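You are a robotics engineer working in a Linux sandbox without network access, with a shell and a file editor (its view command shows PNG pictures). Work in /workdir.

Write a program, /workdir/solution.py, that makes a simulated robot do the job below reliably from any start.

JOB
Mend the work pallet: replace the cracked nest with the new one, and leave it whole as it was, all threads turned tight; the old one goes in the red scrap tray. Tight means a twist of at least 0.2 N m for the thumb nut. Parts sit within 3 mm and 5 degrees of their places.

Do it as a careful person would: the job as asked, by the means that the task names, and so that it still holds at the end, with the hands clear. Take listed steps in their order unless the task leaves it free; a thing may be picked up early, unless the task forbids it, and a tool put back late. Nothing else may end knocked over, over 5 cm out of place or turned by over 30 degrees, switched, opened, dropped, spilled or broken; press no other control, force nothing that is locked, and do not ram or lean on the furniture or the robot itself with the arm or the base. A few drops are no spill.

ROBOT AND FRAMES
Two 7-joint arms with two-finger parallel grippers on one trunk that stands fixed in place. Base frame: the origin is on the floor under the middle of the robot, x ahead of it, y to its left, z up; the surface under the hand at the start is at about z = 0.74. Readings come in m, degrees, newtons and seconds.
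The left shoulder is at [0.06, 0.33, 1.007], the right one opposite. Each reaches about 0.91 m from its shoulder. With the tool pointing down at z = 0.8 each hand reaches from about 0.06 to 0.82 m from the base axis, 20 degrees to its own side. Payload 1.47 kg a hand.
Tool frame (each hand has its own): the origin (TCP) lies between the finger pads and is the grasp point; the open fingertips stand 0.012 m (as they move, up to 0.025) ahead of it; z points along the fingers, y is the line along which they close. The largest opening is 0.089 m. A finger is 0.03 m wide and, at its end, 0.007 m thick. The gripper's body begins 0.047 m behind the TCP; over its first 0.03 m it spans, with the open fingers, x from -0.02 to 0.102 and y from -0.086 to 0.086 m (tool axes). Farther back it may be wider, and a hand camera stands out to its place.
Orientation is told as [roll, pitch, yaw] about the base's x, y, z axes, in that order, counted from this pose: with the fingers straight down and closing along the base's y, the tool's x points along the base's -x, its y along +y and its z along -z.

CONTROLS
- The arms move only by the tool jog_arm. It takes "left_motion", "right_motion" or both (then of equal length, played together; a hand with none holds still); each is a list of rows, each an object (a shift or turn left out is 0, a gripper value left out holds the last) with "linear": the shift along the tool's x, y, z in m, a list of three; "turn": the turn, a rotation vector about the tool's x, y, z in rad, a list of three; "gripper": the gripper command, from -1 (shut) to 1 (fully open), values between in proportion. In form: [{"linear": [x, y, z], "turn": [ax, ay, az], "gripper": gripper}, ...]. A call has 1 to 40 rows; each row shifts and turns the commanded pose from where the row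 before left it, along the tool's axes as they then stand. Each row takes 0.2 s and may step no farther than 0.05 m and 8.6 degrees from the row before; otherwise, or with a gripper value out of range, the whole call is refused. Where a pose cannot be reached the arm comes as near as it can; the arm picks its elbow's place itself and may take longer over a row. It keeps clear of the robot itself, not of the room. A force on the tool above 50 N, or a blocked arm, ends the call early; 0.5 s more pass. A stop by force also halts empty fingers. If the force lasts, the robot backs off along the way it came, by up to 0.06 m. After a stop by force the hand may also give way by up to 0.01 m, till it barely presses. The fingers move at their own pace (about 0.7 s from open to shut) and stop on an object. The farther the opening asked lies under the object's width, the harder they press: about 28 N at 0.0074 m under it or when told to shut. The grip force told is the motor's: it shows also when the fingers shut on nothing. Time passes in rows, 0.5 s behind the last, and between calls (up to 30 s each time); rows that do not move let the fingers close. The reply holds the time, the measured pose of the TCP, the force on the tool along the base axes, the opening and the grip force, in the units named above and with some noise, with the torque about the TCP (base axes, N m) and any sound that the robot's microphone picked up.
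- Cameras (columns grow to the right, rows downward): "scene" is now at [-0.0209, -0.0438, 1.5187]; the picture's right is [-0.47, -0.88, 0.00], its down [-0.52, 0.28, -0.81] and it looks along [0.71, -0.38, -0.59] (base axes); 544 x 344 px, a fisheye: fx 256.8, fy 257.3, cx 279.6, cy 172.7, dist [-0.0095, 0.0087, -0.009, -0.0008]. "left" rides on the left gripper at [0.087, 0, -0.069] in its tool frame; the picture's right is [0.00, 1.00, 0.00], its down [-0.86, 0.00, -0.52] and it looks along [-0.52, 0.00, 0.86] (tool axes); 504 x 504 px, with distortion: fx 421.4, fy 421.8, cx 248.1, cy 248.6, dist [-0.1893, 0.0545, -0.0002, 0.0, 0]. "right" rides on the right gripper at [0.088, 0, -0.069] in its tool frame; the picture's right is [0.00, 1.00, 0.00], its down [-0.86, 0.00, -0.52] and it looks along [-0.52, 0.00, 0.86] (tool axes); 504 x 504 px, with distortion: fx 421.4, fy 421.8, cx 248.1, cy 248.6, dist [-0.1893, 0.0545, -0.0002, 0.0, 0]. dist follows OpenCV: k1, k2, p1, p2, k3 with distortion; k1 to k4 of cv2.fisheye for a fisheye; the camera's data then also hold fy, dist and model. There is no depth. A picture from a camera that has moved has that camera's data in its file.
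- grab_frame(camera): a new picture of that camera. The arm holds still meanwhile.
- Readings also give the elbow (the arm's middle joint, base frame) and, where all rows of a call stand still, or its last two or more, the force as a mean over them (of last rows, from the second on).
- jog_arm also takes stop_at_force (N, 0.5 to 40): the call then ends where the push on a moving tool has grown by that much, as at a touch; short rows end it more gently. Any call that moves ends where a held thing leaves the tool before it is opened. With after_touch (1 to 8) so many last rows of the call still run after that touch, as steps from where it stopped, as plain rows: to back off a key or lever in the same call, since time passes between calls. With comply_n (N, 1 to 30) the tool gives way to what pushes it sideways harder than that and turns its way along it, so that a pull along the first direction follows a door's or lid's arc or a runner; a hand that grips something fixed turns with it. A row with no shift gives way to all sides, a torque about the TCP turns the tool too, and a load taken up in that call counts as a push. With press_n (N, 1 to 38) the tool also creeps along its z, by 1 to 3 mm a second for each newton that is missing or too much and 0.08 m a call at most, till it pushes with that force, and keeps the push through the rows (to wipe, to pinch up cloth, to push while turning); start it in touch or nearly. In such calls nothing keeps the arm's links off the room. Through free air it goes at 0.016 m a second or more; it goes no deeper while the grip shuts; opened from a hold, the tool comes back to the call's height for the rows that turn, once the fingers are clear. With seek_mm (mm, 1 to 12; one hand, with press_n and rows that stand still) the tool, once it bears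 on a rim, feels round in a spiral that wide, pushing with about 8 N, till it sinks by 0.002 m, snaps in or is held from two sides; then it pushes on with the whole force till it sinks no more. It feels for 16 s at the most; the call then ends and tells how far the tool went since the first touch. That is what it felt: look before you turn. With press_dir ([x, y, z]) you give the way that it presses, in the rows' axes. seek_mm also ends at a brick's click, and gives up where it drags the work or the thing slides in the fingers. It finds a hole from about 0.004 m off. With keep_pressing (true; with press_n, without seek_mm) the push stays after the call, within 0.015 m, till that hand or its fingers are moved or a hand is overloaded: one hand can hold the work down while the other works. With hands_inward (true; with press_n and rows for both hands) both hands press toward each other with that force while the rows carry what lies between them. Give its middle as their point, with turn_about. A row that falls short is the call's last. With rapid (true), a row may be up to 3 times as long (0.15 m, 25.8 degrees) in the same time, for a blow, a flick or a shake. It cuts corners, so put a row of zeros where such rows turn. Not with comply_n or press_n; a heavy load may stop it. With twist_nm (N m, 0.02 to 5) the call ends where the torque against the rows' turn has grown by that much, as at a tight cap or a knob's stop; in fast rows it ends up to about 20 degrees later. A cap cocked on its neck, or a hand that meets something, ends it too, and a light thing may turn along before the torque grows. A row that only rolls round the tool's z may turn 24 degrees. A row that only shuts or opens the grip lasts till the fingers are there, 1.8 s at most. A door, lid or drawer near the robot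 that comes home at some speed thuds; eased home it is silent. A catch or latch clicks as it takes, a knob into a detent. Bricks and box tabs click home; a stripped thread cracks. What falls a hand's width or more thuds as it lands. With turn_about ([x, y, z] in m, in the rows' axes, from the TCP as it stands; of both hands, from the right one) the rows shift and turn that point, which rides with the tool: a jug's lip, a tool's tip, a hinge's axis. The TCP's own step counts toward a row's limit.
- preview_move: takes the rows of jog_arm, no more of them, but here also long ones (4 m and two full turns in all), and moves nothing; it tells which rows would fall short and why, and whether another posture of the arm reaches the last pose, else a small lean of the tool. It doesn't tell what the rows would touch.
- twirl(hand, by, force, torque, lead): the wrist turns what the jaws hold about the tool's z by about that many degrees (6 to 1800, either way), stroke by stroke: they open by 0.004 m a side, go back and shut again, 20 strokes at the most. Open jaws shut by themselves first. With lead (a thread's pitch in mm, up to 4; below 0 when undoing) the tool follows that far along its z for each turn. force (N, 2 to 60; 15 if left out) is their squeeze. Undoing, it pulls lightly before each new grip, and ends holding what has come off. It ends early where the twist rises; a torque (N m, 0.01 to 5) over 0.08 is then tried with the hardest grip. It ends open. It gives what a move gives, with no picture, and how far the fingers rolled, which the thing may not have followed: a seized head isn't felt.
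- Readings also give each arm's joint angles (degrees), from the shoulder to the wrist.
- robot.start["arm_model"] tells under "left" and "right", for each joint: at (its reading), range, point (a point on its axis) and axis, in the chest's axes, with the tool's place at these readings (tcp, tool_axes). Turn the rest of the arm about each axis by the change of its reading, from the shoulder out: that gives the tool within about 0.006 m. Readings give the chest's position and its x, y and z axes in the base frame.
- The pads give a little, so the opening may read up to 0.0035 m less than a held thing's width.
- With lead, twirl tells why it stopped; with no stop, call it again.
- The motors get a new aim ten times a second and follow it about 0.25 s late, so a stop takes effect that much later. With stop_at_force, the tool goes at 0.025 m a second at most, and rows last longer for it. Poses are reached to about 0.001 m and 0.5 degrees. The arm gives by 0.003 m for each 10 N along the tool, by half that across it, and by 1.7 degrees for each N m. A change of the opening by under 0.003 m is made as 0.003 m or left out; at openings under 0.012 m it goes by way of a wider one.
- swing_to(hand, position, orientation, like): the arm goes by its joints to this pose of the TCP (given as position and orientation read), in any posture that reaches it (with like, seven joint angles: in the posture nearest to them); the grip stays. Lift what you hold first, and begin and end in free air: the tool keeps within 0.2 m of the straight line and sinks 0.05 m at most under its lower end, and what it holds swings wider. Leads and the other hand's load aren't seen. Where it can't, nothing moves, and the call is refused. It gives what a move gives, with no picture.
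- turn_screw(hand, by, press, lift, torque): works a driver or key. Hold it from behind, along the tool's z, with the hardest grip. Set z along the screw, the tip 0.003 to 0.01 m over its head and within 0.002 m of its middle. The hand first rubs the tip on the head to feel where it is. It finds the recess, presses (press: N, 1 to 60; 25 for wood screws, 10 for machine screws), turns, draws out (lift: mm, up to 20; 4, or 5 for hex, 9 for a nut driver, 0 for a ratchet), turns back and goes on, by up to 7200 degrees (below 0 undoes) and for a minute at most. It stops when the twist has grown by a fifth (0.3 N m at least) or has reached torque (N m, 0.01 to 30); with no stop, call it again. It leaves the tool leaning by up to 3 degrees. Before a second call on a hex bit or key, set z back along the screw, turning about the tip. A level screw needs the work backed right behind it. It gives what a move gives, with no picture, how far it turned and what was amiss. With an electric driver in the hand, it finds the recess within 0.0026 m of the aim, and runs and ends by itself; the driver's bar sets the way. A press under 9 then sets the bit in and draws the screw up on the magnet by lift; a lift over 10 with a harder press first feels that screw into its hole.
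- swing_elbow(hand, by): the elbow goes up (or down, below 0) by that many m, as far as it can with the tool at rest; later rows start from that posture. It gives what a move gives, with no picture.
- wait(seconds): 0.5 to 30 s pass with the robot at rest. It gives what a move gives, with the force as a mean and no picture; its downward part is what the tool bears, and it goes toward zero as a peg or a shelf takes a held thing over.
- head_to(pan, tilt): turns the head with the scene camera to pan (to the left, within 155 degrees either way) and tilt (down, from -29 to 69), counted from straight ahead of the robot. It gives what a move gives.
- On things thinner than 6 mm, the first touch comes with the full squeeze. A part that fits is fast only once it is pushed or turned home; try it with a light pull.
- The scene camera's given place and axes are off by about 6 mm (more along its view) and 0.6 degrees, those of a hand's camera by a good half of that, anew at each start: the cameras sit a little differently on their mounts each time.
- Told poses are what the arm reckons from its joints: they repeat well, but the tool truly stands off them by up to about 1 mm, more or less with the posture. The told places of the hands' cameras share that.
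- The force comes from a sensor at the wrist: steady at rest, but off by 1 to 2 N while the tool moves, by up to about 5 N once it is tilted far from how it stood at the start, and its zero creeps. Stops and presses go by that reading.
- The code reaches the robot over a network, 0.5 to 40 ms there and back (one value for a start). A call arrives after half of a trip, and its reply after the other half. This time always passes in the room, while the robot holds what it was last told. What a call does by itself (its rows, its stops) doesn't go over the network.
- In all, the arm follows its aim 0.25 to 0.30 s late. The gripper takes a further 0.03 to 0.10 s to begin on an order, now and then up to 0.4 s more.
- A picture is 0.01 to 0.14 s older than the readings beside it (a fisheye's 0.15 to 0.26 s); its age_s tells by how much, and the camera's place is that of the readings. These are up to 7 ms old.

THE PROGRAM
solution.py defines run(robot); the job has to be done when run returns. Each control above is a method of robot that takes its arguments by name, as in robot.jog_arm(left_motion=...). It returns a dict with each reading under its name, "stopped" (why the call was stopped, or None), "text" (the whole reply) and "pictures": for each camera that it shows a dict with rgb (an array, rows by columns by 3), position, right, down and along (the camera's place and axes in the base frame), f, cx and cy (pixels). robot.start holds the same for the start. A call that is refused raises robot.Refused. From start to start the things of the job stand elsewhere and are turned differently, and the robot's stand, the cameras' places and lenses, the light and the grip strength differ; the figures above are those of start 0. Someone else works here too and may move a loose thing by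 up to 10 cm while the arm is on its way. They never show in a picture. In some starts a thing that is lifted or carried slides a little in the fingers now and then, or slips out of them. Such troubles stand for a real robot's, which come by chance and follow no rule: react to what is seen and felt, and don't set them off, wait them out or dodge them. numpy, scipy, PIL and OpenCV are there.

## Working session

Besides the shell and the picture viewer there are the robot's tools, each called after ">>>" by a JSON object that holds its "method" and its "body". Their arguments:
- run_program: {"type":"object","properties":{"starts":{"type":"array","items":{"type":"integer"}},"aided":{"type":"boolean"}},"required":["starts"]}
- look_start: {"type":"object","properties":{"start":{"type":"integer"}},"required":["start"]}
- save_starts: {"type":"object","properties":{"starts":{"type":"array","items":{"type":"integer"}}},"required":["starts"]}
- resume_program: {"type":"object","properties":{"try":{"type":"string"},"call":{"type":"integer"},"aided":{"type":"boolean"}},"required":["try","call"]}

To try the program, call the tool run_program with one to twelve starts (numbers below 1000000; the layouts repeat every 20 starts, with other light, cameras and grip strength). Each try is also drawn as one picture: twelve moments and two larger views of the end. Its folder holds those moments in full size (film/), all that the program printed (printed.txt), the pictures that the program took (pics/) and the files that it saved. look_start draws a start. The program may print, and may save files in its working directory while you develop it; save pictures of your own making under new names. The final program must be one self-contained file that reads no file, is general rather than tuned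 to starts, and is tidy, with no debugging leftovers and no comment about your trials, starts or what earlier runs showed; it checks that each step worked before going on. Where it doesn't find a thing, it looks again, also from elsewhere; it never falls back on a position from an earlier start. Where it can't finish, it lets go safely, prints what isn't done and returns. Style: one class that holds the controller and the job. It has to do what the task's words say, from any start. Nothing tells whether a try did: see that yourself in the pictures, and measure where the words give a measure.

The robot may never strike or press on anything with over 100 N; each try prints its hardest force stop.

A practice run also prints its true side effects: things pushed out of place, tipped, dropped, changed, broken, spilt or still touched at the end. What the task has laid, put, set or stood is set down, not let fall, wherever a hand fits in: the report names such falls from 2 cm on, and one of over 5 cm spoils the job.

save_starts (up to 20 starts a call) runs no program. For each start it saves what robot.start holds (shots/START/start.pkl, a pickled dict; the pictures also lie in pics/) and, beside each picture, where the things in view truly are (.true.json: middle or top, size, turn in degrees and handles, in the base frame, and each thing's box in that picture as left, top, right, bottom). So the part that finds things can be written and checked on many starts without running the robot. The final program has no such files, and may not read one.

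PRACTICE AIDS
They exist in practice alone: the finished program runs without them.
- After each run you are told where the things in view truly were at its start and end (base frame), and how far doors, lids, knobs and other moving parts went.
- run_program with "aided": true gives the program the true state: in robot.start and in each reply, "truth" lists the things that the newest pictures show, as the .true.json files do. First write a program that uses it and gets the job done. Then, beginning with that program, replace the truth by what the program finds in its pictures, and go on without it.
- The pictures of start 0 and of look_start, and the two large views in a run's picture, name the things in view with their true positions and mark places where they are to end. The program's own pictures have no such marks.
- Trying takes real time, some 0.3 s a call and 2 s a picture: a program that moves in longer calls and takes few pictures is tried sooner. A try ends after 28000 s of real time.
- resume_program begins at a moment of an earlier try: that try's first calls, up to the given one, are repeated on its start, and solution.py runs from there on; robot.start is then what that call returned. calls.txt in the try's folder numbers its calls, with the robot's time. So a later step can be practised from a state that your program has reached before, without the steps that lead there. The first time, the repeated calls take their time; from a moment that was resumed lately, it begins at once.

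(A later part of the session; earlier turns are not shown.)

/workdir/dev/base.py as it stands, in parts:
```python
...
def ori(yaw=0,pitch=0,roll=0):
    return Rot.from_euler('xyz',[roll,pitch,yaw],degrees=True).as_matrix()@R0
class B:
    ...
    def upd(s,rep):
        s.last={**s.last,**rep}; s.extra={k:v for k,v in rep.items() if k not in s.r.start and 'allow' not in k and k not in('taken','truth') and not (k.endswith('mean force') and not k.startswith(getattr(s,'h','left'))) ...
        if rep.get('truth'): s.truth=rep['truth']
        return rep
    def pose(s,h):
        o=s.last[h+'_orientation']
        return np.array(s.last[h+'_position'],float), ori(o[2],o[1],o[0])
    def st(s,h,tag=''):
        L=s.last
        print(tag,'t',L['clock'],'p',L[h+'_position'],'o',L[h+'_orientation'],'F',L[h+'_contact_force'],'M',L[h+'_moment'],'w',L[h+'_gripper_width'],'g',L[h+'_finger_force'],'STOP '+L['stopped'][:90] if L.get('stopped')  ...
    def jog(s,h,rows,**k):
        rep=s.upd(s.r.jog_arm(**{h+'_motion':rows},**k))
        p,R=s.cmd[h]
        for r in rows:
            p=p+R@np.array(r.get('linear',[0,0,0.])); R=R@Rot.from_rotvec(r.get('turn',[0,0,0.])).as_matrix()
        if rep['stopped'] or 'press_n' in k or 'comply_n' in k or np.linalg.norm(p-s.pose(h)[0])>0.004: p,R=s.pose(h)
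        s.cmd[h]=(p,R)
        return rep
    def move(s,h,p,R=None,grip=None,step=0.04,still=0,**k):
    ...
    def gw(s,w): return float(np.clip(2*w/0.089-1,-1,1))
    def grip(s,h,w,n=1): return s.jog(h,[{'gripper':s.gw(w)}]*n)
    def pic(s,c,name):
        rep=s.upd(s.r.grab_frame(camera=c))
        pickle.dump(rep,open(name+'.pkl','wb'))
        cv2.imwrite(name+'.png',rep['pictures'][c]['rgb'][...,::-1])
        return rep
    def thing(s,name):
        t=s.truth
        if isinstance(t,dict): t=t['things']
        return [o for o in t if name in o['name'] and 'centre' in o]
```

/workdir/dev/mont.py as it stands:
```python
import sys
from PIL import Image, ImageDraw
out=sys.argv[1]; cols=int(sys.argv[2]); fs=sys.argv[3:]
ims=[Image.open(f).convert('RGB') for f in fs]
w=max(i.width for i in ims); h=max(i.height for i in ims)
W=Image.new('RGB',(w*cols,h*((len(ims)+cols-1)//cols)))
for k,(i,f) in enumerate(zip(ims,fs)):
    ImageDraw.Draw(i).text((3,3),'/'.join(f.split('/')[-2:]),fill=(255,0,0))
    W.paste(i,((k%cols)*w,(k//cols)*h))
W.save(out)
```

>>> {"method": "resume_program", "body": {"try": "004_start13", "call": 5, "aided": true}}

```text
start 13: the program ran to its end; ended at 50 s after 5 calls; force stops 0; side effects: none; picture: runs/006_start13/film.png
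truly, at the start (base frame, m): number four pallet middle [0.414, 0.028, 0.763], turned -102.0 degrees; new nest middle [0.434, 0.225, 0.755], turned 109.0 degrees; clamp frame middle [0.414, 0.028, 0.77], turned -102.0 degrees; thumb nut middle [0.425, 0.08, 0.787], turned -102.0 degrees; thumb nut middle [0.402, -0.025, 0.787], turned -102.0 degrees; cracked nest middle [0.414, 0.028, 0.775], turned -102.0 degrees; red scrap tray top [0.51, -0.18, 0.744], turned -90.0 degrees; red scrap tray middle [0.51, -0.18, 0.755], turned -90.0 degrees; pallet leaflet middle [0.721, 0.114, 0.873], turned -101.0 degrees
truly, at the end (base frame, m): number four pallet middle [0.397, 0.127, 0.763], turned 120.0 degrees; new nest middle [0.434, 0.225, 0.755], turned 109.0 degrees; clamp frame middle [0.397, 0.127, 0.77], turned 120.0 degrees; thumb nut middle [0.37, 0.174, 0.787], turned 120.0 degrees; cracked nest middle [0.397, 0.127, 0.775], turned 120.0 degrees; red scrap tray top [0.51, -0.18, 0.744], turned -90.0 degrees; red scrap tray middle [0.51, -0.18, 0.755], turned -90.0 degrees; pallet leaflet middle [0.721, 0.114, 0.873], turned -101.0 degrees
twirl 0.2 t 18.9 p [0.4243, 0.0796, 0.8179] o [-0.1, -0.1, 67.5] F [0.0, 0.0, -0.4] M [0.01, 0.0, -0.01] w 0.0422 g 0.0 STOP the twist at the wrist rose to the torque asked for {'fingers rolled': 2.0, 'strokes': 2}
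    the twist at the wrist rose to the torque asked for , tilt: [-5.8, 48.5]
fingers rolled: 2.0
strokes: 2
stopped: the twist at the wrist rose to the torque asked for [([0.425, 0.081, 0.787], -112.0), ([0.412, 0.028, 0.763], -104.0)]
twirl 0.25 t 25.9 p [0.4245, 0.0799, 0.8184] o [-0.2, -0.2, 27.7] F [0.1, -0.1, 0.0] M [0.01, 0.03, -0.01] w 0.0426 g 0.0  {'fingers rolled': 40.0, 'strokes': 1}
    None , tilt: [-5.8, 48.5]
fingers rolled: 40.0
strokes: 1 [([0.425, 0.08, 0.787], -136.0), ([0.396, 0.035, 0.763], -123.0)]
twirl 0.3 t 31.6 p [0.4245, 0.0801, 0.8184] o [-0.1, 0.0, -12.4] F [0.3, -0.5, -0.3] M [0.07, 0.04, 0.0] w 0.0414 g 0.0  {'fingers rolled': 40.0, 'strokes': 1}
    None , tilt: [-5.8, 48.5]
fingers rolled: 40.0
strokes: 1 [([0.425, 0.08, 0.787], -176.0), ([0.374, 0.063, 0.763], -162.0)]
twirl 0.4 t 37.1 p [0.4239, 0.0804, 0.8186] o [0.3, -0.2, -52.5] F [0.3, -0.1, -0.5] M [0.02, 0.05, 0.0] w 0.0414 g 0.1  {'fingers rolled': 40.0, 'strokes': 1}
    None , tilt: [-5.8, 48.5]
fingers rolled: 40.0
strokes: 1 [([0.425, 0.079, 0.787], 144.0), ([0.374, 0.099, 0.763], 159.0)]
twirl 0.6 t 49.8 p [0.4242, 0.0794, 0.8187] o [0.1, -0.2, -31.5] F [0.2, 0.2, -0.2] M [-0.03, 0.03, 0.0] w 0.0414 g 0.1  {'fingers rolled': 40.0, 'strokes': 1}
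    None , tilt: [-5.8, 48.5]
fingers rolled: 40.0
strokes: 1 [([0.424, 0.08, 0.787], 105.0), ([0.397, 0.127, 0.763], 120.0)]
```

```bash
cd /workdir && cat > dev/e4.py <<'E'
def run(robot):
    b=B(robot); h='left'
    def tr(): return [(o['centre'],o['yaw']) for o in b.thing('thumb')[:1]+b.thing('number')]
    b.grip(h,0.038)
    p,R=b.cmd[h]
    b.move(h,p-[0,0,0.004],ori(78+15)); b.grip(h,0); b.st(h)
    b.jog(h,[{}]*3,press_n=15,keep_pressing=True); b.st(h,'press')
    for k in range(12):
        b.jog(h,[{'turn':[0,0,np.radians(2)]}]*2,press_n=15,keep_pressing=True); b.st(h); print('    ',tr())
E
cat dev/base.py dev/e4.py > solution.py
```

```text
(no output)
```

>>> {"method": "resume_program", "body": {"try": "004_start13", "call": 5, "aided": true}}

```text
start 13: the program ran to its end; ended at 22 s after 16 calls; force stops 0; side effects: p4 nut0 is still touched; picture: runs/007_start13/film.png
truly, at the start (base frame, m): number four pallet middle [0.414, 0.028, 0.763], turned -102.0 degrees; new nest middle [0.434, 0.225, 0.755], turned 109.0 degrees; clamp frame middle [0.414, 0.028, 0.77], turned -102.0 degrees; thumb nut middle [0.425, 0.08, 0.787], turned -102.0 degrees; thumb nut middle [0.402, -0.025, 0.787], turned -102.0 degrees; cracked nest middle [0.414, 0.028, 0.775], turned -102.0 degrees; red scrap tray top [0.51, -0.18, 0.744], turned -90.0 degrees; red scrap tray middle [0.51, -0.18, 0.755], turned -90.0 degrees; pallet leaflet middle [0.721, 0.114, 0.873], turned -101.0 degrees
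truly, at the end (base frame, m): number four pallet middle [0.415, 0.027, 0.763], turned -103.0 degrees; new nest middle [0.434, 0.225, 0.755], turned 109.0 degrees; clamp frame middle [0.415, 0.027, 0.77], turned -103.0 degrees; thumb nut middle [0.402, -0.026, 0.787], turned -103.0 degrees; cracked nest middle [0.415, 0.027, 0.775], turned -103.0 degrees; red scrap tray top [0.51, -0.18, 0.744], turned -90.0 degrees; red scrap tray middle [0.51, -0.18, 0.755], turned -90.0 degrees; pallet leaflet middle [0.721, 0.114, 0.873], turned -101.0 degrees
1  {'left_still pressing with': 15}
     [([0.425, 0.08, 0.787], -106.0), ([0.414, 0.027, 0.763], -102.0)]
 t 12.9 p [0.4255, 0.079, 0.8133] o [-0.1, -0.2, 85.1] F [-4.4, 4.5, 14.6] M [0.09, 0.11, 0.14] w 0.0274 g 27.8  {'left_still pressing with': 15}
     [([0.426, 0.08, 0.787], -109.0), ([0.414, 0.027, 0.763], -102.0)]
 t 13.9 p [0.4258, 0.0788, 0.8131] o [-0.2, 0.0, 81.2] F [-3.6, 3.0, 14.4] M [0.03, 0.13, 0.22] w 0.0274 g 27.6  {'left_still pressing with': 15}
     [([0.426, 0.08, 0.787], -113.0), ([0.414, 0.027, 0.763], -103.0)]
 t 14.8 p [0.4257, 0.0787, 0.813] o [-0.3, -0.1, 77.3] F [-3.5, 2.6, 13.9] M [0.05, 0.2, 0.25] w 0.0274 g 27.5  {'left_still pressing with': 15}
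     [([0.426, 0.08, 0.787], -116.0), ([0.414, 0.027, 0.763], -103.0)]
 t 15.7 p [0.4261, 0.0783, 0.8122] o [-0.1, -0.2, 73.2] F [-3.1, 2.4, 12.7] M [0.11, 0.14, 0.3] w 0.0274 g 27.5  {'left_still pressing with': 15}
     [([0.427, 0.079, 0.787], -118.0), ([0.414, 0.027, 0.763], -103.0)]
 t 16.6 p [0.4262, 0.0779, 0.8113] o [-0.1, 0.1, 69.2] F [-3.6, 3.6, 13.9] M [0.1, 0.11, 0.25] w 0.0277 g 27.5  {'left_still pressing with': 15}
     [([0.427, 0.079, 0.787], -119.0), ([0.415, 0.027, 0.763], -103.0)]
 t 17.6 p [0.4261, 0.0779, 0.8104] o [-0.2, -0.2, 65.3] F [-2.9, 2.3, 13.0] M [0.1, 0.18, 0.22] w 0.0281 g 27.7  {'left_still pressing with': 15}
     [([0.427, 0.079, 0.787], -119.0), ([0.415, 0.027, 0.763], -103.0)]
 t 18.5 p [0.4259, 0.0777, 0.8097] o [-0.1, 0.0, 61.2] F [-2.9, 0.6, 12.1] M [0.06, 0.11, 0.17] w 0.0281 g 28.1  {'left_still pressing with': 15}
     [([0.427, 0.079, 0.787], -119.0), ([0.415, 0.027, 0.763], -103.0)]
 t 19.4 p [0.4257, 0.0779, 0.8084] o [-0.3, -0.1, 56.9] F [-2.5, 1.0, 12.2] M [0.06, 0.1, 0.07] w 0.0281 g 27.9  {'left_still pressing with': 15}
     [([0.427, 0.079, 0.787], -119.0), ([0.415, 0.027, 0.763], -103.0)]
 t 20.3 p [0.4258, 0.0779, 0.8075] o [-0.3, -0.2, 52.7] F [-2.3, 1.0, 12.0] M [0.04, 0.15, 0.06] w 0.0277 g 27.9  {'left_still pressing with': 15}
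     [([0.427, 0.079, 0.787], -119.0), ([0.415, 0.027, 0.763], -103.0)]
 t 21.2 p [0.4256, 0.078, 0.8062] o [-0.2, 0.3, 48.8] F [-2.9, 1.4, 11.9] M [-0.06, 0.07, 0.01] w 0.0274 g 28.0  {'left_still pressing with': 15}
     [([0.427, 0.079, 0.787], -119.0), ([0.415, 0.027, 0.763], -103.0)]
 t 22.2 p [0.4255, 0.0782, 0.8056] o [-0.4, 0.0, 45.4] F [-3.7, 3.3, 15.5] M [0.16, 0.15, 0.22] w 0.027 g 28.4  {'left_still pressing with': 15}
     [([0.427, 0.079, 0.787], -120.0), ([0.415, 0.027, 0.763], -103.0)]
```

```bash
cd /workdir && cut -c1-200 runs/007_start13/printed.txt | head -14
```

```text
 t 9.9 p [0.425, 0.0798, 0.8146] o [0.1, -0.1, 92.7] F [-0.3, 1.3, 0.8] M [0.07, -0.01, 0.0] w 0.027 g 28.2  {}
press t 11.0 p [0.4256, 0.0791, 0.8135] o [0.0, -0.2, 92.7] F [-3.0, 4.0, 12.5] M [0.14, 0.14, 0.0] w 0.027 g 28.0  {'left_still pressing with': 15}
 t 12.0 p [0.4256, 0.0791, 0.8134] o [-0.1, 0.0, 89.2] F [-4.2, 4.6, 15.0] M [0.04, 0.19, 0.08] w 0.0274 g 28.1  {'left_still pressing with': 15}
     [([0.425, 0.08, 0.787], -106.0), ([0.414, 0.027, 0.763], -102.0)]
 t 12.9 p [0.4255, 0.079, 0.8133] o [-0.1, -0.2, 85.1] F [-4.4, 4.5, 14.6] M [0.09, 0.11, 0.14] w 0.0274 g 27.8  {'left_still pressing with': 15}
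     [([0.426, 0.08, 0.787], -109.0), ([0.414, 0.027, 0.763], -102.0)]
 t 13.9 p [0.4258, 0.0788, 0.8131] o [-0.2, 0.0, 81.2] F [-3.6, 3.0, 14.4] M [0.03, 0.13, 0.22] w 0.0274 g 27.6  {'left_still pressing with': 15}
     [([0.426, 0.08, 0.787], -113.0), ([0.414, 0.027, 0.763], -103.0)]
 t 14.8 p [0.4257, 0.0787, 0.813] o [-0.3, -0.1, 77.3] F [-3.5, 2.6, 13.9] M [0.05, 0.2, 0.25] w 0.0274 g 27.5  {'left_still pressing with': 15}
     [([0.426, 0.08, 0.787], -116.0), ([0.414, 0.027, 0.763], -103.0)]
 t 15.7 p [0.4261, 0.0783, 0.8122] o [-0.1, -0.2, 73.2] F [-3.1, 2.4, 12.7] M [0.11, 0.14, 0.3] w 0.0274 g 27.5  {'left_still pressing with': 15}
     [([0.427, 0.079, 0.787], -118.0), ([0.414, 0.027, 0.763], -103.0)]
 t 16.6 p [0.4262, 0.0779, 0.8113] o [-0.1, 0.1, 69.2] F [-3.6, 3.6, 13.9] M [0.1, 0.11, 0.25] w 0.0277 g 27.5  {'left_still pressing with': 15}
     [([0.427, 0.079, 0.787], -119.0), ([0.415, 0.027, 0.763], -103.0)]
```

```bash
cd /workdir && tail -3 runs/004_start13/calls.txt; cat > dev/e5.py <<'E'
def run(robot):
    b=B(robot); h='left'
    def tr(): return [(o['centre'],o['yaw'],o['tilt']) for o in b.thing('thumb')[:1]+b.thing('number')]
    p,R=b.pose(h); R=ori(100)
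    b.grip(h,0)
    b.move(h,p+[0,0,0.02],R); b.pic(h,'up20')
    b.move(h,p+[0,0.02,0.0],R); b.pic(h,'side')
    p0=np.array([0.4249,0.0799,0.832])
    for d in [(0,0),(.7,0),(-.7,0),(1.4,0),(-1.4,0),(0,.7),(0,-.7),(0,1.4),(0,-1.4),(2.2,0),(-2.2,0),(0,2.2),(0,-2.2)]:
        q=p0+np.array([d[0],d[1],0])/1000
        b.move(h,q,R,still=1)
        b.move(h,q-[0,0,0.012],R,step=0.001,stop_at_force=4); L=b.last
        print(d,L['left_position'],L['left_contact_force'],tr())
        b.move(h,q,R)
E
cat dev/base.py dev/e5.py > solution.py
```

```text
82 116.8 s grab_frame
83 121.4 s jog_arm
84 121.4 s grab_frame
```

>>> {"method": "resume_program", "body": {"try": "004_start13", "call": 84, "aided": true}}

```text
start 13: the program ran to its end; ended at 175 s after 44 calls; force stops 0; side effects: p4 nut0 is still touched; picture: runs/008_start13/film.png
truly, at the start (base frame, m): number four pallet middle [0.414, 0.028, 0.763], turned -102.0 degrees; new nest middle [0.434, 0.225, 0.755], turned 109.0 degrees; clamp frame middle [0.414, 0.028, 0.77], turned -102.0 degrees; thumb nut middle [0.425, 0.08, 0.787], turned -102.0 degrees; thumb nut middle [0.402, -0.025, 0.787], turned -102.0 degrees; cracked nest middle [0.414, 0.028, 0.775], turned -102.0 degrees; red scrap tray top [0.51, -0.18, 0.744], turned -90.0 degrees; red scrap tray middle [0.51, -0.18, 0.755], turned -90.0 degrees; pallet leaflet middle [0.721, 0.114, 0.873], turned -101.0 degrees
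truly, at the end (base frame, m): number four pallet middle [0.413, 0.028, 0.763], turned -102.0 degrees; new nest middle [0.434, 0.225, 0.755], turned 109.0 degrees; clamp frame middle [0.413, 0.028, 0.77], turned -102.0 degrees; thumb nut middle [0.425, 0.077, 0.801], turned -105.0 degrees; thumb nut middle [0.401, -0.025, 0.787], turned -102.0 degrees; cracked nest middle [0.413, 0.027, 0.775], turned -102.0 degrees; red scrap tray top [0.51, -0.18, 0.744], turned -90.0 degrees; red scrap tray middle [0.51, -0.18, 0.755], turned -90.0 degrees; pallet leaflet middle [0.721, 0.114, 0.873], turned -101.0 degrees
(0, 0) [0.4249, 0.0805, 0.8233] [0.4, -0.1, -0.3] [([0.425, 0.08, 0.793], -107.0, 0), ([0.414, 0.027, 0.763], -102.0, 0)]
(0.7, 0) [0.4255, 0.0792, 0.8281] [-0.2, 0.1, -0.6] [([0.426, 0.079, 0.798], -106.0, 3), ([0.413, 0.027, 0.763], -102.0, 0)]
(-0.7, 0) [0.424, 0.0805, 0.8234] [0.4, -0.5, -0.1] [([0.424, 0.08, 0.793], -106.0, 0), ([0.413, 0.027, 0.763], -102.0, 0)]
(1.4, 0) [0.4268, 0.0794, 0.8293] [0.1, -0.5, 0.2] [([0.427, 0.079, 0.799], -106.0, 3), ([0.413, 0.028, 0.763], -102.0, 0)]
(-1.4, 0) [0.4231, 0.0804, 0.8234] [0.6, -0.2, 0.0] [([0.423, 0.08, 0.793], -106.0, 0), ([0.412, 0.027, 0.763], -102.0, 0)]
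(0, 0.7) [0.4244, 0.0798, 0.8283] [-0.6, -0.4, -1.1] [([0.425, 0.08, 0.797], -106.0, 3), ([0.412, 0.028, 0.763], -102.0, 0)]
(0, -0.7) [0.4251, 0.0795, 0.8287] [-0.5, 0.1, -0.8] [([0.425, 0.079, 0.798], -106.0, 3), ([0.412, 0.028, 0.763], -102.0, 0)]
(0, 1.4) [0.425, 0.0807, 0.8283] [-1.1, -0.4, -1.3] [([0.425, 0.08, 0.797], -106.0, 2), ([0.413, 0.028, 0.763], -102.0, 0)]
(0, -1.4) [0.4249, 0.0796, 0.8285] [-0.3, 0.5, -1.0] [([0.425, 0.079, 0.798], -106.0, 3), ([0.413, 0.028, 0.763], -102.0, 0)]
(2.2, 0) [0.4276, 0.0793, 0.8296] [-0.3, -0.2, -0.5] [([0.427, 0.079, 0.799], -106.0, 3), ([0.413, 0.028, 0.763], -102.0, 0)]
(-2.2, 0) [0.4233, 0.0799, 0.8282] [0.2, 0.1, 0.1] [([0.423, 0.079, 0.798], -106.0, 3), ([0.413, 0.028, 0.763], -102.0, 0)]
(0, 2.2) [0.424, 0.0818, 0.8281] [-0.5, -0.1, -1.3] [([0.424, 0.081, 0.798], -106.0, 1), ([0.413, 0.028, 0.763], -102.0, 0)]
(0, -2.2) [0.4251, 0.0781, 0.8297] [0.0, -0.3, 0.1] [([0.425, 0.078, 0.799], -106.0, 2), ([0.413, 0.028, 0.763], -102.0, 0)]
```

```bash
cd /workdir && cat > dev/e5.py <<'E'
def run(robot):
    b=B(robot); h='left'
    def tr(): return [(o['centre'],o['yaw'],o['tilt']) for o in b.thing('thumb')[:1]+b.thing('number')]
    p,R=b.pose(h); R=ori(100)
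    b.grip(h,0)
    def err(q): return np.round((b.pose(h)[0]-q)*1000,1).tolist()
    q=np.array([0.4249,0.0799,0.84])
    for k in range(3):
        b.move(h,q+[0,0,0.012],R); e0=err(q+[0,0,0.012]); es=[]
        for dz in (0.006,0.004,0.002,0):
            b.move(h,q+[0,0,dz],R,step=0.002); es.append(err(q+[0,0,dz]))
        print('cycle',e0,es)
    b.upd(robot.wait(seconds=2)); print('wait',err(q))
    for tgt in ([0.001,0,0],[0,0.002,0],[-0.002,-0.001,0]):
        t=q+tgt; c=t.copy(); es=[]
        for k in range(5):
            b.move(h,c,R); es.append(err(t)); c=c-(b.pose(h)[0]-t)
        print('servo',es)
    p0=np.array([0.4247,0.0799,0.832])
    for mode in ('press','comply','seek'):
      for d in [(1.3,0),(-1.3,0),(0,1.3),(0,-1.3)]:
        q=p0+np.array([d[0],d[1],0])/1000
        b.move(h,q,R,still=1); e=err(p0)
        if mode=='press': b.jog(h,[{}]*5+[{'turn':[0,0,-0.1]}]*3+[{'turn':[0,0,0.1]}]*3,press_n=5)
        if mode=='comply': b.jog(h,[{}]*10,press_n=5,comply_n=1)
        if mode=='seek': b.jog(h,[{}]*5,press_n=5,seek_mm=3)
        L=b.last
        print(mode,e,err(p0),L['left_orientation'],L['left_contact_force'],tr(),L['stopped'],{k:v for k,v in b.extra.items() if 'mean' not in k})
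        b.move(h,b.pose(h)[0]*[1,1,0]+[0,0,0.833],R,step=0.002)
E
cat dev/base.py dev/e5.py > solution.py
```

```text
(no output)
```

>>> {"method": "resume_program", "body": {"try": "004_start13", "call": 84, "aided": true}}

```text
start 13: the program ran to its end; ended at 235 s after 68 calls; force stops 0; side effects: p4 nut0 is still touched; picture: runs/009_start13/film.png
truly, at the start (base frame, m): number four pallet middle [0.414, 0.028, 0.763], turned -102.0 degrees; new nest middle [0.434, 0.225, 0.755], turned 109.0 degrees; clamp frame middle [0.414, 0.028, 0.77], turned -102.0 degrees; thumb nut middle [0.425, 0.08, 0.787], turned -102.0 degrees; thumb nut middle [0.402, -0.025, 0.787], turned -102.0 degrees; cracked nest middle [0.414, 0.028, 0.775], turned -102.0 degrees; red scrap tray top [0.51, -0.18, 0.744], turned -90.0 degrees; red scrap tray middle [0.51, -0.18, 0.755], turned -90.0 degrees; pallet leaflet middle [0.721, 0.114, 0.873], turned -101.0 degrees
truly, at the end (base frame, m): number four pallet middle [0.418, 0.032, 0.763], turned -100.0 degrees; new nest middle [0.434, 0.225, 0.755], turned 109.0 degrees; clamp frame middle [0.418, 0.032, 0.77], turned -100.0 degrees; thumb nut middle [0.422, 0.075, 0.803], turned -96.0 degrees; thumb nut middle [0.409, -0.021, 0.787], turned -100.0 degrees; cracked nest middle [0.418, 0.031, 0.775], turned -100.0 degrees; red scrap tray top [0.51, -0.18, 0.744], turned -90.0 degrees; red scrap tray middle [0.51, -0.18, 0.755], turned -90.0 degrees; pallet leaflet middle [0.721, 0.114, 0.873], turned -101.0 degrees
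105.0, 0), ([0.413, 0.028, 0.763], -102.0, 0)] None {}
press [0.3, -0.1, -1.7] [0.2, -1.1, -6.5] [-0.1, 0.1, 100.0] [0.0, -0.2, -1.1] [([0.425, 0.078, 0.795], -105.0, 1), ([0.413, 0.026, 0.763], -103.0, 0)] None {}
comply [1.5, 0.1, -1.0] [0.5, -0.5, -5.4] [0.0, 0.1, 100.1] [-0.9, -0.9, -1.4] [([0.426, 0.079, 0.796], -104.0, 1), ([0.413, 0.026, 0.763], -103.0, 0)] None {}
comply [-1.3, 0.3, -0.9] [-0.8, 0.5, -8.1] [0.2, 0.1, 100.0] [-0.6, 1.1, 4.0] [([0.424, 0.079, 0.793], -104.0, 0), ([0.412, 0.027, 0.763], -102.0, 0)] None {}
comply [-0.6, 1.4, -2.2] [-0.4, 1.6, -8.2] [0.3, 0.2, 100.0] [0.1, -1.4, 2.7] [([0.424, 0.081, 0.793], -104.0, 0), ([0.413, 0.028, 0.763], -102.0, 0)] None {}
comply [-0.7, 0.5, -3.2] [-0.9, 1.0, -7.2] [0.1, 0.1, 100.0] [0.4, 0.4, 2.9] [([0.424, 0.081, 0.794], -103.0, 6), ([0.412, 0.029, 0.763], -102.0, 0)] None {}
seek [0.8, 0.7, -2.6] [2.0, 1.3, -9.0] [0.9, -0.3, 99.6] [-4.5, 1.6, 5.9] [([0.426, 0.081, 0.793], -97.0, 0), ([0.416, 0.028, 0.763], -101.0, 0)] None {'the left tool went since the first touch': [0.0019, 0.0014, -0.0052]}
seek [1.2, 0.8, -1.9] [3.7, 3.7, -8.8] [-0.1, -0.2, 100.1] [0.8, -0.5, 0.3] [([0.428, 0.083, 0.793], -96.0, 0), ([0.419, 0.03, 0.763], -100.0, 0)] stopped in row 5 (left hand): it sank and bears again, or is held from two sides; the commanded pose is now the measured one {'the left tool went since the first touch': [0.002, 0.0031, -0.0058], 'stopped in row 5 (left hand)': 'it sank and bears again, or is held from two sides; the commanded pose is now the measured one'}
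seek [0.1, 1.7, 0.3] [3.1, 4.6, -8.8] [-0.1, 0.1, 100.0] [0.4, -0.2, 0.0] [([0.428, 0.084, 0.793], -96.0, 0), ([0.418, 0.031, 0.763], -100.0, 0)] stopped in row 5 (left hand): it sank and bears again, or is held from two sides; the commanded pose is now the measured one {'the left tool went since the first touch': [0.0028, 0.0032, -0.006], 'stopped in row 5 (left hand)': 'it sank and bears again, or is held from two sides; the commanded pose is now the measured one'}
seek [-0.1, -1.0, -0.3] [-2.5, -4.0, -14.8] [0.0, 0.5, 100.0] [-0.2, 0.1, -0.2] [([0.422, 0.075, 0.787], -96.0, 3), ([0.418, 0.032, 0.763], -100.0, 0)] stopped in row 5 (left hand): it sank and bears again, or is held from two sides; the commanded pose is now the measured one {'the left tool went since the first touch': [-0.0025, -0.0028, -0.0116], 'stopped in row 5 (left hand)': 'it sank and bears again, or is held from two sides; the commanded pose is now the measured one'}
```

```bash
cd /workdir; cut -c1-200 runs/009_start13/printed.txt | head -9
```

```text
cycle [-0.4, 0.1, 0.2] [[0.3, -0.1, 0.3], [0.2, 0.0, 0.2], [0.3, 0.0, 0.3], [0.0, -0.3, 0.4]]
cycle [0.2, 0.0, 0.2] [[0.4, 0.1, -0.2], [0.3, 0.3, 0.7], [0.4, -0.1, 0.5], [0.4, 0.0, 0.8]]
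cycle [0.0, 0.1, 0.4] [[0.4, -0.1, -0.2], [0.4, -0.1, 0.7], [0.4, 0.1, 0.2], [0.6, 0.0, 0.6]]
wait [0.7, 0.0, 0.7]
servo [[-0.3, 0.0, 0.7], [0.7, 0.2, 0.0], [-0.3, 0.1, -0.3], [-0.3, 0.0, -0.3], [0.3, -0.5, 0.5]]
servo [[0.0, -0.5, 0.4], [0.2, -0.5, 0.4], [0.3, 0.8, 0.2], [0.3, -0.1, -0.4], [-0.9, -0.2, -0.5]]
servo [[0.2, 0.3, 0.4], [0.0, 0.2, 0.3], [-0.1, -1.0, 0.0], [0.4, 0.3, -0.3], [0.4, 0.4, -0.3]]
press [1.4, -0.5, 0.2] [1.7, 0.2, -8.9] [0.1, 0.2, 100.0] [-1.6, 1.6, 3.9] [([0.427, 0.079, 0.793], -106.0, 0), ([0.415, 0.026, 0.763], -103.0, 0)] None {}
press [-0.9, -1.0, -0.1] [-1.0, -0.9, -8.6] [-0.1, 0.0, 100.4] [-0.9, 1.3, 4.3] [([0.424, 0.078, 0.793], -105.0, 0), ([0.412, 0.026, 0.763], -102.0, 0)] None {}
```

```bash
cd /workdir && cat > dev/e6.py <<'E'
def run(robot):
    b=B(robot); h='left'
    def tr(n): return [(o['centre'],o['yaw'],o['tilt']) for o in b.thing(n)+b.thing('number')]
    def tip(w): return np.interp(w,[0,.028,.036,.052,.07,.089],[.0241,.025,.0247,.0226,.0186,.0122])
    pal=b.thing('number four')[0]; c=np.array(pal['centre']); yaw=pal['yaw']+180
    nuts=[o['centre'] for o in b.thing('thumb nut')]; nn=b.thing('new nest')[0]; tray=b.thing('tray')[0]
    b.move('right',[0.3,-0.42,1.05])
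    def look(t,d,yaw,name):
        R=ori(yaw); al=R@np.array([-0.52,0,0.855]); cam=np.array(t)-al*d
        p=cam-R@np.array([0.087,0,-0.069])
        b.move(h,p,R,still=2); b.pic(h,name)
    def at(xy,z,y,**k): b.move(h,[xy[0],xy[1],z],ori(y),**k)
    t=[c[0],c[1],0.77]
    for k,(d,y) in enumerate([(0.28,-55),(0.19,-55),(0.19,20),(0.28,60),(0.19,120),(0.19,yaw)]): look(t,d,y,f'cal{k}')
    spots=[(0.33,0.17),(0.33,0.25)]
    def roll(a): 
        n=int(np.ceil(abs(a)/23)); return [{'turn':[0,0,-np.radians(a)/n]}]*n
    for i,n in enumerate(nuts):
        at(n,0.85,yaw,grip=b.gw(0.04),still=1); b.pic(h,f'nut{i}_above')
        at(n,0.85,-60); at(n,0.818,-60,still=1); b.pic(h,f'nut{i}_at')
        for k in range(15):
            rows=[{'gripper':b.gw(0.022)}]+roll(90)+[{'linear':[0,0,-0.0005]}]+roll(90)+[{}]
            if k<14: rows+=[{'gripper':b.gw(0.037)},{'linear':[0,0,0.0005]}]+roll(-180)+[{}]
            b.jog(h,rows); print(k,b.last['clock'],b.last['left_position'],b.last['stopped'],tr('thumb'))
        b.grip(h,0.037); at(n,0.818,yaw); b.grip(h,0); b.st(h,'grip'); b.pic(h,f'nut{i}_held')
        at(n,0.845,yaw,step=0.003,stop_at_force=5); b.st(h,'lift'); b.pic(h,f'nut{i}_lift')
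        at(spots[i],0.86,yaw,step=0.025); at(spots[i],0.785,yaw,step=0.02,still=1); b.pic(h,f'nut{i}_down')
        at(spots[i],0.77,yaw,step=0.002,stop_at_force=3); b.st(h,'set'); b.grip(h,0.045); at(spots[i],0.85,yaw); b.pic(h,f'nut{i}_parked'); print(tr('thumb'))
    look(t,0.19,yaw,'nonuts'); c=np.array(b.thing('number')[0]['centre']); yaw=b.thing('number')[0]['yaw']+180
    look(t,0.17,-12,'nonuts2')
    at(c,0.83,yaw,grip=b.gw(0.064)); at(c,0.7665+tip(0.052),yaw,step=0.01,still=1); b.pic(h,'frame_at'); b.grip(h,0); b.st(h,'frame grip'); b.pic(h,'frame_held')
    at(c,0.825,yaw,step=0.003,stop_at_force=8); b.st(h,'lift'); b.pic(h,'frame_lift'); print(tr('frame'))
    fs=(0.53,0.06)
    at(fs,0.825,yaw,step=0.025,still=1); b.pic(h,'frame_carry'); at(fs,0.772,yaw,step=0.02); at(fs,0.76,yaw,step=0.002,stop_at_force=3); b.st(h,'set'); b.grip(h,0.068); at(fs,0.83,yaw); b.pic(h,'frame_parked')
    look([*fs,0.75],0.2,yaw,'frame_parked1'); look([*fs,0.75],0.19,-12,'frame_parked2'); look([*fs,0.75],0.35,0,'frame_parked3'); b.pic('scene','scene_parked'); print(tr('frame'))
    look(t,0.17,-12,'noframe2');look(t,0.19,yaw,'noframe')
    at(c,0.83,yaw,grip=b.gw(0.048)); at(c,0.772+tip(0.032),yaw,step=0.01,still=1); b.grip(h,0); b.st(h,'old grip'); b.pic(h,'old_held')
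    at(c,0.835,yaw,step=0.003,stop_at_force=8); b.st(h,'lift'); b.pic(h,'old_lift'); print(tr('cracked'))
    tc=tray['centre']
    at(tc,0.835,yaw,step=0.025,still=1); b.pic(h,'old_tray'); at(tc,0.79,yaw,step=0.02); at(tc,0.775,yaw,step=0.002,stop_at_force=3); b.st(h,'set'); b.grip(h,0.05); at(tc,0.86,yaw); b.pic(h,'old_parked')
    look(t,0.19,yaw,'empty'); look(t,0.15,-12,'empty2');look(t,0.15,yaw,'empty3')
    at(c,0.86,yaw)
    ny=nn['yaw']; n=nn['centre']
    look(n,0.2,ny,'new_look'); at(n,0.81,ny,grip=b.gw(0.048),still=1); b.pic(h,'new_above'); at(n,0.752+tip(0.032),ny,step=0.01); b.grip(h,0); b.st(h,'new grip'); b.pic(h,'new_held')
    at(n,0.835,ny,step=0.02); at(c,0.835,yaw,step=0.025,still=1); b.pic(h,'new_over'); print(tr('new'))
    at(c,0.806,yaw,step=0.01,still=1); b.pic(h,'new_over2'); print(tr('new'))
E
cat dev/base.py dev/e6.py > solution.py
```

```text
(no output)
```

>>> {"method": "run_program", "body": {"starts": [13], "aided": true}}

```text
start 13: the program ran to its end; ended at 288 s after 141 calls; force stops 0; side effects: p4 nest is still touched; picture: runs/010_start13/film.png
truly, at the start (base frame, m): number four pallet middle [0.414, 0.028, 0.763], turned -102.0 degrees; new nest middle [0.434, 0.225, 0.755], turned 109.0 degrees; clamp frame middle [0.414, 0.028, 0.77], turned -102.0 degrees; thumb nut middle [0.425, 0.08, 0.787], turned -102.0 degrees; thumb nut middle [0.402, -0.025, 0.787], turned -102.0 degrees; cracked nest middle [0.414, 0.028, 0.775], turned -102.0 degrees; red scrap tray top [0.51, -0.18, 0.744], turned -90.0 degrees; red scrap tray middle [0.51, -0.18, 0.755], turned -90.0 degrees; pallet leaflet middle [0.721, 0.114, 0.873], turned -101.0 degrees
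truly, at the end (base frame, m): number four pallet middle [0.412, 0.028, 0.763], turned -101.0 degrees; new nest middle [0.412, 0.028, 0.784], turned 79.0 degrees; clamp frame middle [0.53, 0.06, 0.745], turned -101.0 degrees; thumb nut middle [0.331, 0.17, 0.752], turned 75.0 degrees; thumb nut middle [0.331, 0.251, 0.752], turned 76.0 degrees; cracked nest middle [0.522, -0.068, 0.769], turned -90.0 degrees; red scrap tray top [0.51, -0.18, 0.744], turned -90.0 degrees; red scrap tray middle [0.51, -0.18, 0.755], turned -90.0 degrees; pallet leaflet middle [0.721, 0.114, 0.873], turned -101.0 degrees
], 75.0, 0), ([0.402, -0.025, 0.793], 75.0, 0), ([0.412, 0.028, 0.763], -101.0, 0)]
13 196.4 [0.4016, -0.0252, 0.8174] None [([0.331, 0.17, 0.752], 75.0, 0), ([0.402, -0.025, 0.793], -105.0, 0), ([0.412, 0.028, 0.763], -101.0, 0)]
14 199.4 [0.4016, -0.025, 0.8185] None [([0.331, 0.17, 0.752], 75.0, 0), ([0.402, -0.026, 0.794], 75.0, 0), ([0.412, 0.028, 0.763], -101.0, 0)]
grip t 202.9 p [0.4022, -0.0252, 0.8179] o [0.2, -0.1, 77.9] F [-0.2, 0.1, -0.2] M [-0.03, -0.01, -0.01] w 0.0281 g 27.6  {'left_mean force': [-0.04, 0.11, -0.38]}
lift t 205.3 p [0.402, -0.025, 0.8447] o [0.1, -0.1, 77.9] F [-0.4, 0.4, -1.5] M [-0.06, -0.06, -0.02] w 0.0281 g 27.8  {}
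set t 211.4 p [0.331, 0.2507, 0.7774] o [0.1, 0.0, 77.9] F [-0.3, 0.6, 0.5] M [-0.04, -0.03, 0.0] w 0.0281 g 28.0 STOP stopped in row 6 (left hand): the force on the tool changed by as much as was asked; the c {}
[([0.331, 0.17, 0.752], 75.0, 0), ([0.331, 0.251, 0.752], 76.0, 0), ([0.412, 0.028, 0.763], -101.0, 0)]
frame grip t 225.3 p [0.4113, 0.028, 0.789] o [0.0, -0.1, 78.9] F [-0.1, -0.1, -0.3] M [0.06, 0.01, 0.01] w 0.0521 g 27.7  {'left_mean force': [-0.02, 0.13, -0.21]}
lift t 228.2 p [0.4115, 0.029, 0.8247] o [0.0, -0.1, 78.9] F [-0.2, 0.3, -2.1] M [-0.05, -0.03, -0.01] w 0.0521 g 27.9  {}
[([0.411, 0.029, 0.806], -101.0, 0), ([0.412, 0.028, 0.763], -101.0, 0)]
set t 233.0 p [0.5298, 0.06, 0.7637] o [0.0, 0.0, 78.9] F [0.3, 0.2, -0.4] M [-0.14, -0.02, 0.01] w 0.0521 g 28.2 STOP stopped in row 7 (left hand): the force on the tool changed by as much as was asked; the c {}
[([0.53, 0.06, 0.745], -101.0, 0), ([0.412, 0.028, 0.763], -101.0, 0)]
old grip t 249.7 p [0.4111, 0.0277, 0.7971] o [0.1, 0.0, 78.9] F [0.2, 0.3, -0.1] M [-0.06, 0.01, 0.0] w 0.0319 g 28.0  {'left_mean force': [0.06, 0.19, -0.23]}
lift t 252.9 p [0.4113, 0.0279, 0.8346] o [0.0, 0.0, 78.9] F [0.0, 0.3, -1.6] M [-0.05, -0.01, 0.0] w 0.0319 g 28.1  {}
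[([0.411, 0.028, 0.813], -101.0, 0), ([0.412, 0.028, 0.763], -101.0, 0)]
set t 266.9 p [0.531, -0.0993, 0.8071] o [-1.4, 2.5, 87.7] F [-0.2, 0.2, -1.0] M [-0.05, 0.0, 0.0] w 0.0319 g 27.8 STOP stopped in row 4 (left hand): the force on the tool changed by as much as was asked; the c {}
new grip t 283.4 p [0.4331, 0.2241, 0.7787] o [0.0, -0.3, 109.2] F [-0.4, 0.0, -0.3] M [-0.02, -0.03, 0.0] w 0.0319 g 27.9  {'left_mean force': [-0.23, 0.11, -0.37]}
[([0.412, 0.028, 0.813], 79.0, 0), ([0.412, 0.028, 0.763], -101.0, 0)]
[([0.412, 0.028, 0.784], 79.0, 0), ([0.412, 0.028, 0.763], -101.0, 0)]
```

```bash
cd /workdir; cut -c1-200 runs/010_start13/printed.txt | sed -n '1,3p;12,20p'; cd runs/010_start13; tail -1 calls.txt; python3 ../../dev/mont.py ../../pics/m.png 4 nut0_lift.png nut1_lift.png nut1_parked.png nonuts2.png frame_lift.png frame_parked1.png frame_parked2.png noframe2.png empty2.png empty3.png new_above.png new_over2.png
```

```text
0 28.3 [0.4256, 0.0798, 0.8191] None [([0.425, 0.078, 0.787], 75.0, 0), ([0.402, -0.027, 0.787], -102.0, 0), ([0.414, 0.026, 0.763], -102.0, 0)]
1 33.6 [0.4253, 0.0797, 0.8191] None [([0.425, 0.08, 0.788], -106.0, 0), ([0.403, -0.026, 0.787], -102.0, 0), ([0.414, 0.027, 0.763], -102.0, 0)]
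2 39.1 [0.4256, 0.0802, 0.8194] None [([0.425, 0.079, 0.788], 74.0, 0), ([0.403, -0.026, 0.787], -102.0, 0), ([0.414, 0.026, 0.763], -102.0, 0)]
11 87.4 [0.4254, 0.0796, 0.8187] None [([0.425, 0.079, 0.793], -105.0, 0), ([0.403, -0.027, 0.787], -102.0, 0), ([0.414, 0.026, 0.763], -102.0, 0)]
12 92.7 [0.4261, 0.08, 0.8198] None [([0.425, 0.079, 0.793], 75.0, 0), ([0.403, -0.027, 0.787], -102.0, 0), ([0.414, 0.026, 0.763], -102.0, 0)]
13 98.1 [0.4257, 0.0792, 0.8194] None [([0.426, 0.08, 0.793], -105.0, 0), ([0.403, -0.026, 0.787], -102.0, 0), ([0.414, 0.027, 0.763], -102.0, 0)]
14 101.0 [0.4257, 0.0796, 0.8195] None [([0.426, 0.08, 0.793], 75.0, 0), ([0.403, -0.026, 0.787], -102.0, 0), ([0.414, 0.027, 0.763], -102.0, 0)]
grip t 104.7 p [0.4254, 0.0794, 0.8196] o [-0.1, 0.0, 78.1] F [0.6, 0.0, -0.4] M [0.01, 0.07, 0.0] w 0.0281 g 27.7  {'left_mean force': [0.45, -0.06, -0.4]}
lift t 107.3 p [0.425, 0.08, 0.8459] o [-0.1, 0.0, 78.1] F [0.2, 0.1, -1.4] M [-0.01, 0.03, -0.01] w 0.0281 g 27.5  {}
set t 112.3 p [0.3306, 0.1697, 0.7787] o [-0.2, 0.0, 78.0] F [0.0, -0.3, -0.5] M [0.03, 0.02, 0.0] w 0.0281 g 28.0 STOP stopped in row 6 (left hand): the force on the tool changed by as much as was as
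[([0.331, 0.17, 0.752], 75.0, 0), ([0.403, -0.026, 0.787], -102.0, 0), ([0.414, 0.027, 0.763], -102.0, 0)]
0 127.1 [0.4016, -0.0247, 0.8176] None [([0.331, 0.17, 0.752], 75.0, 0), ([0.401, -0.024, 0.787], 75.0, 0), ([0.413, 0.029, 0.763], -103.0, 0)]
141 288.2 s grab_frame
```

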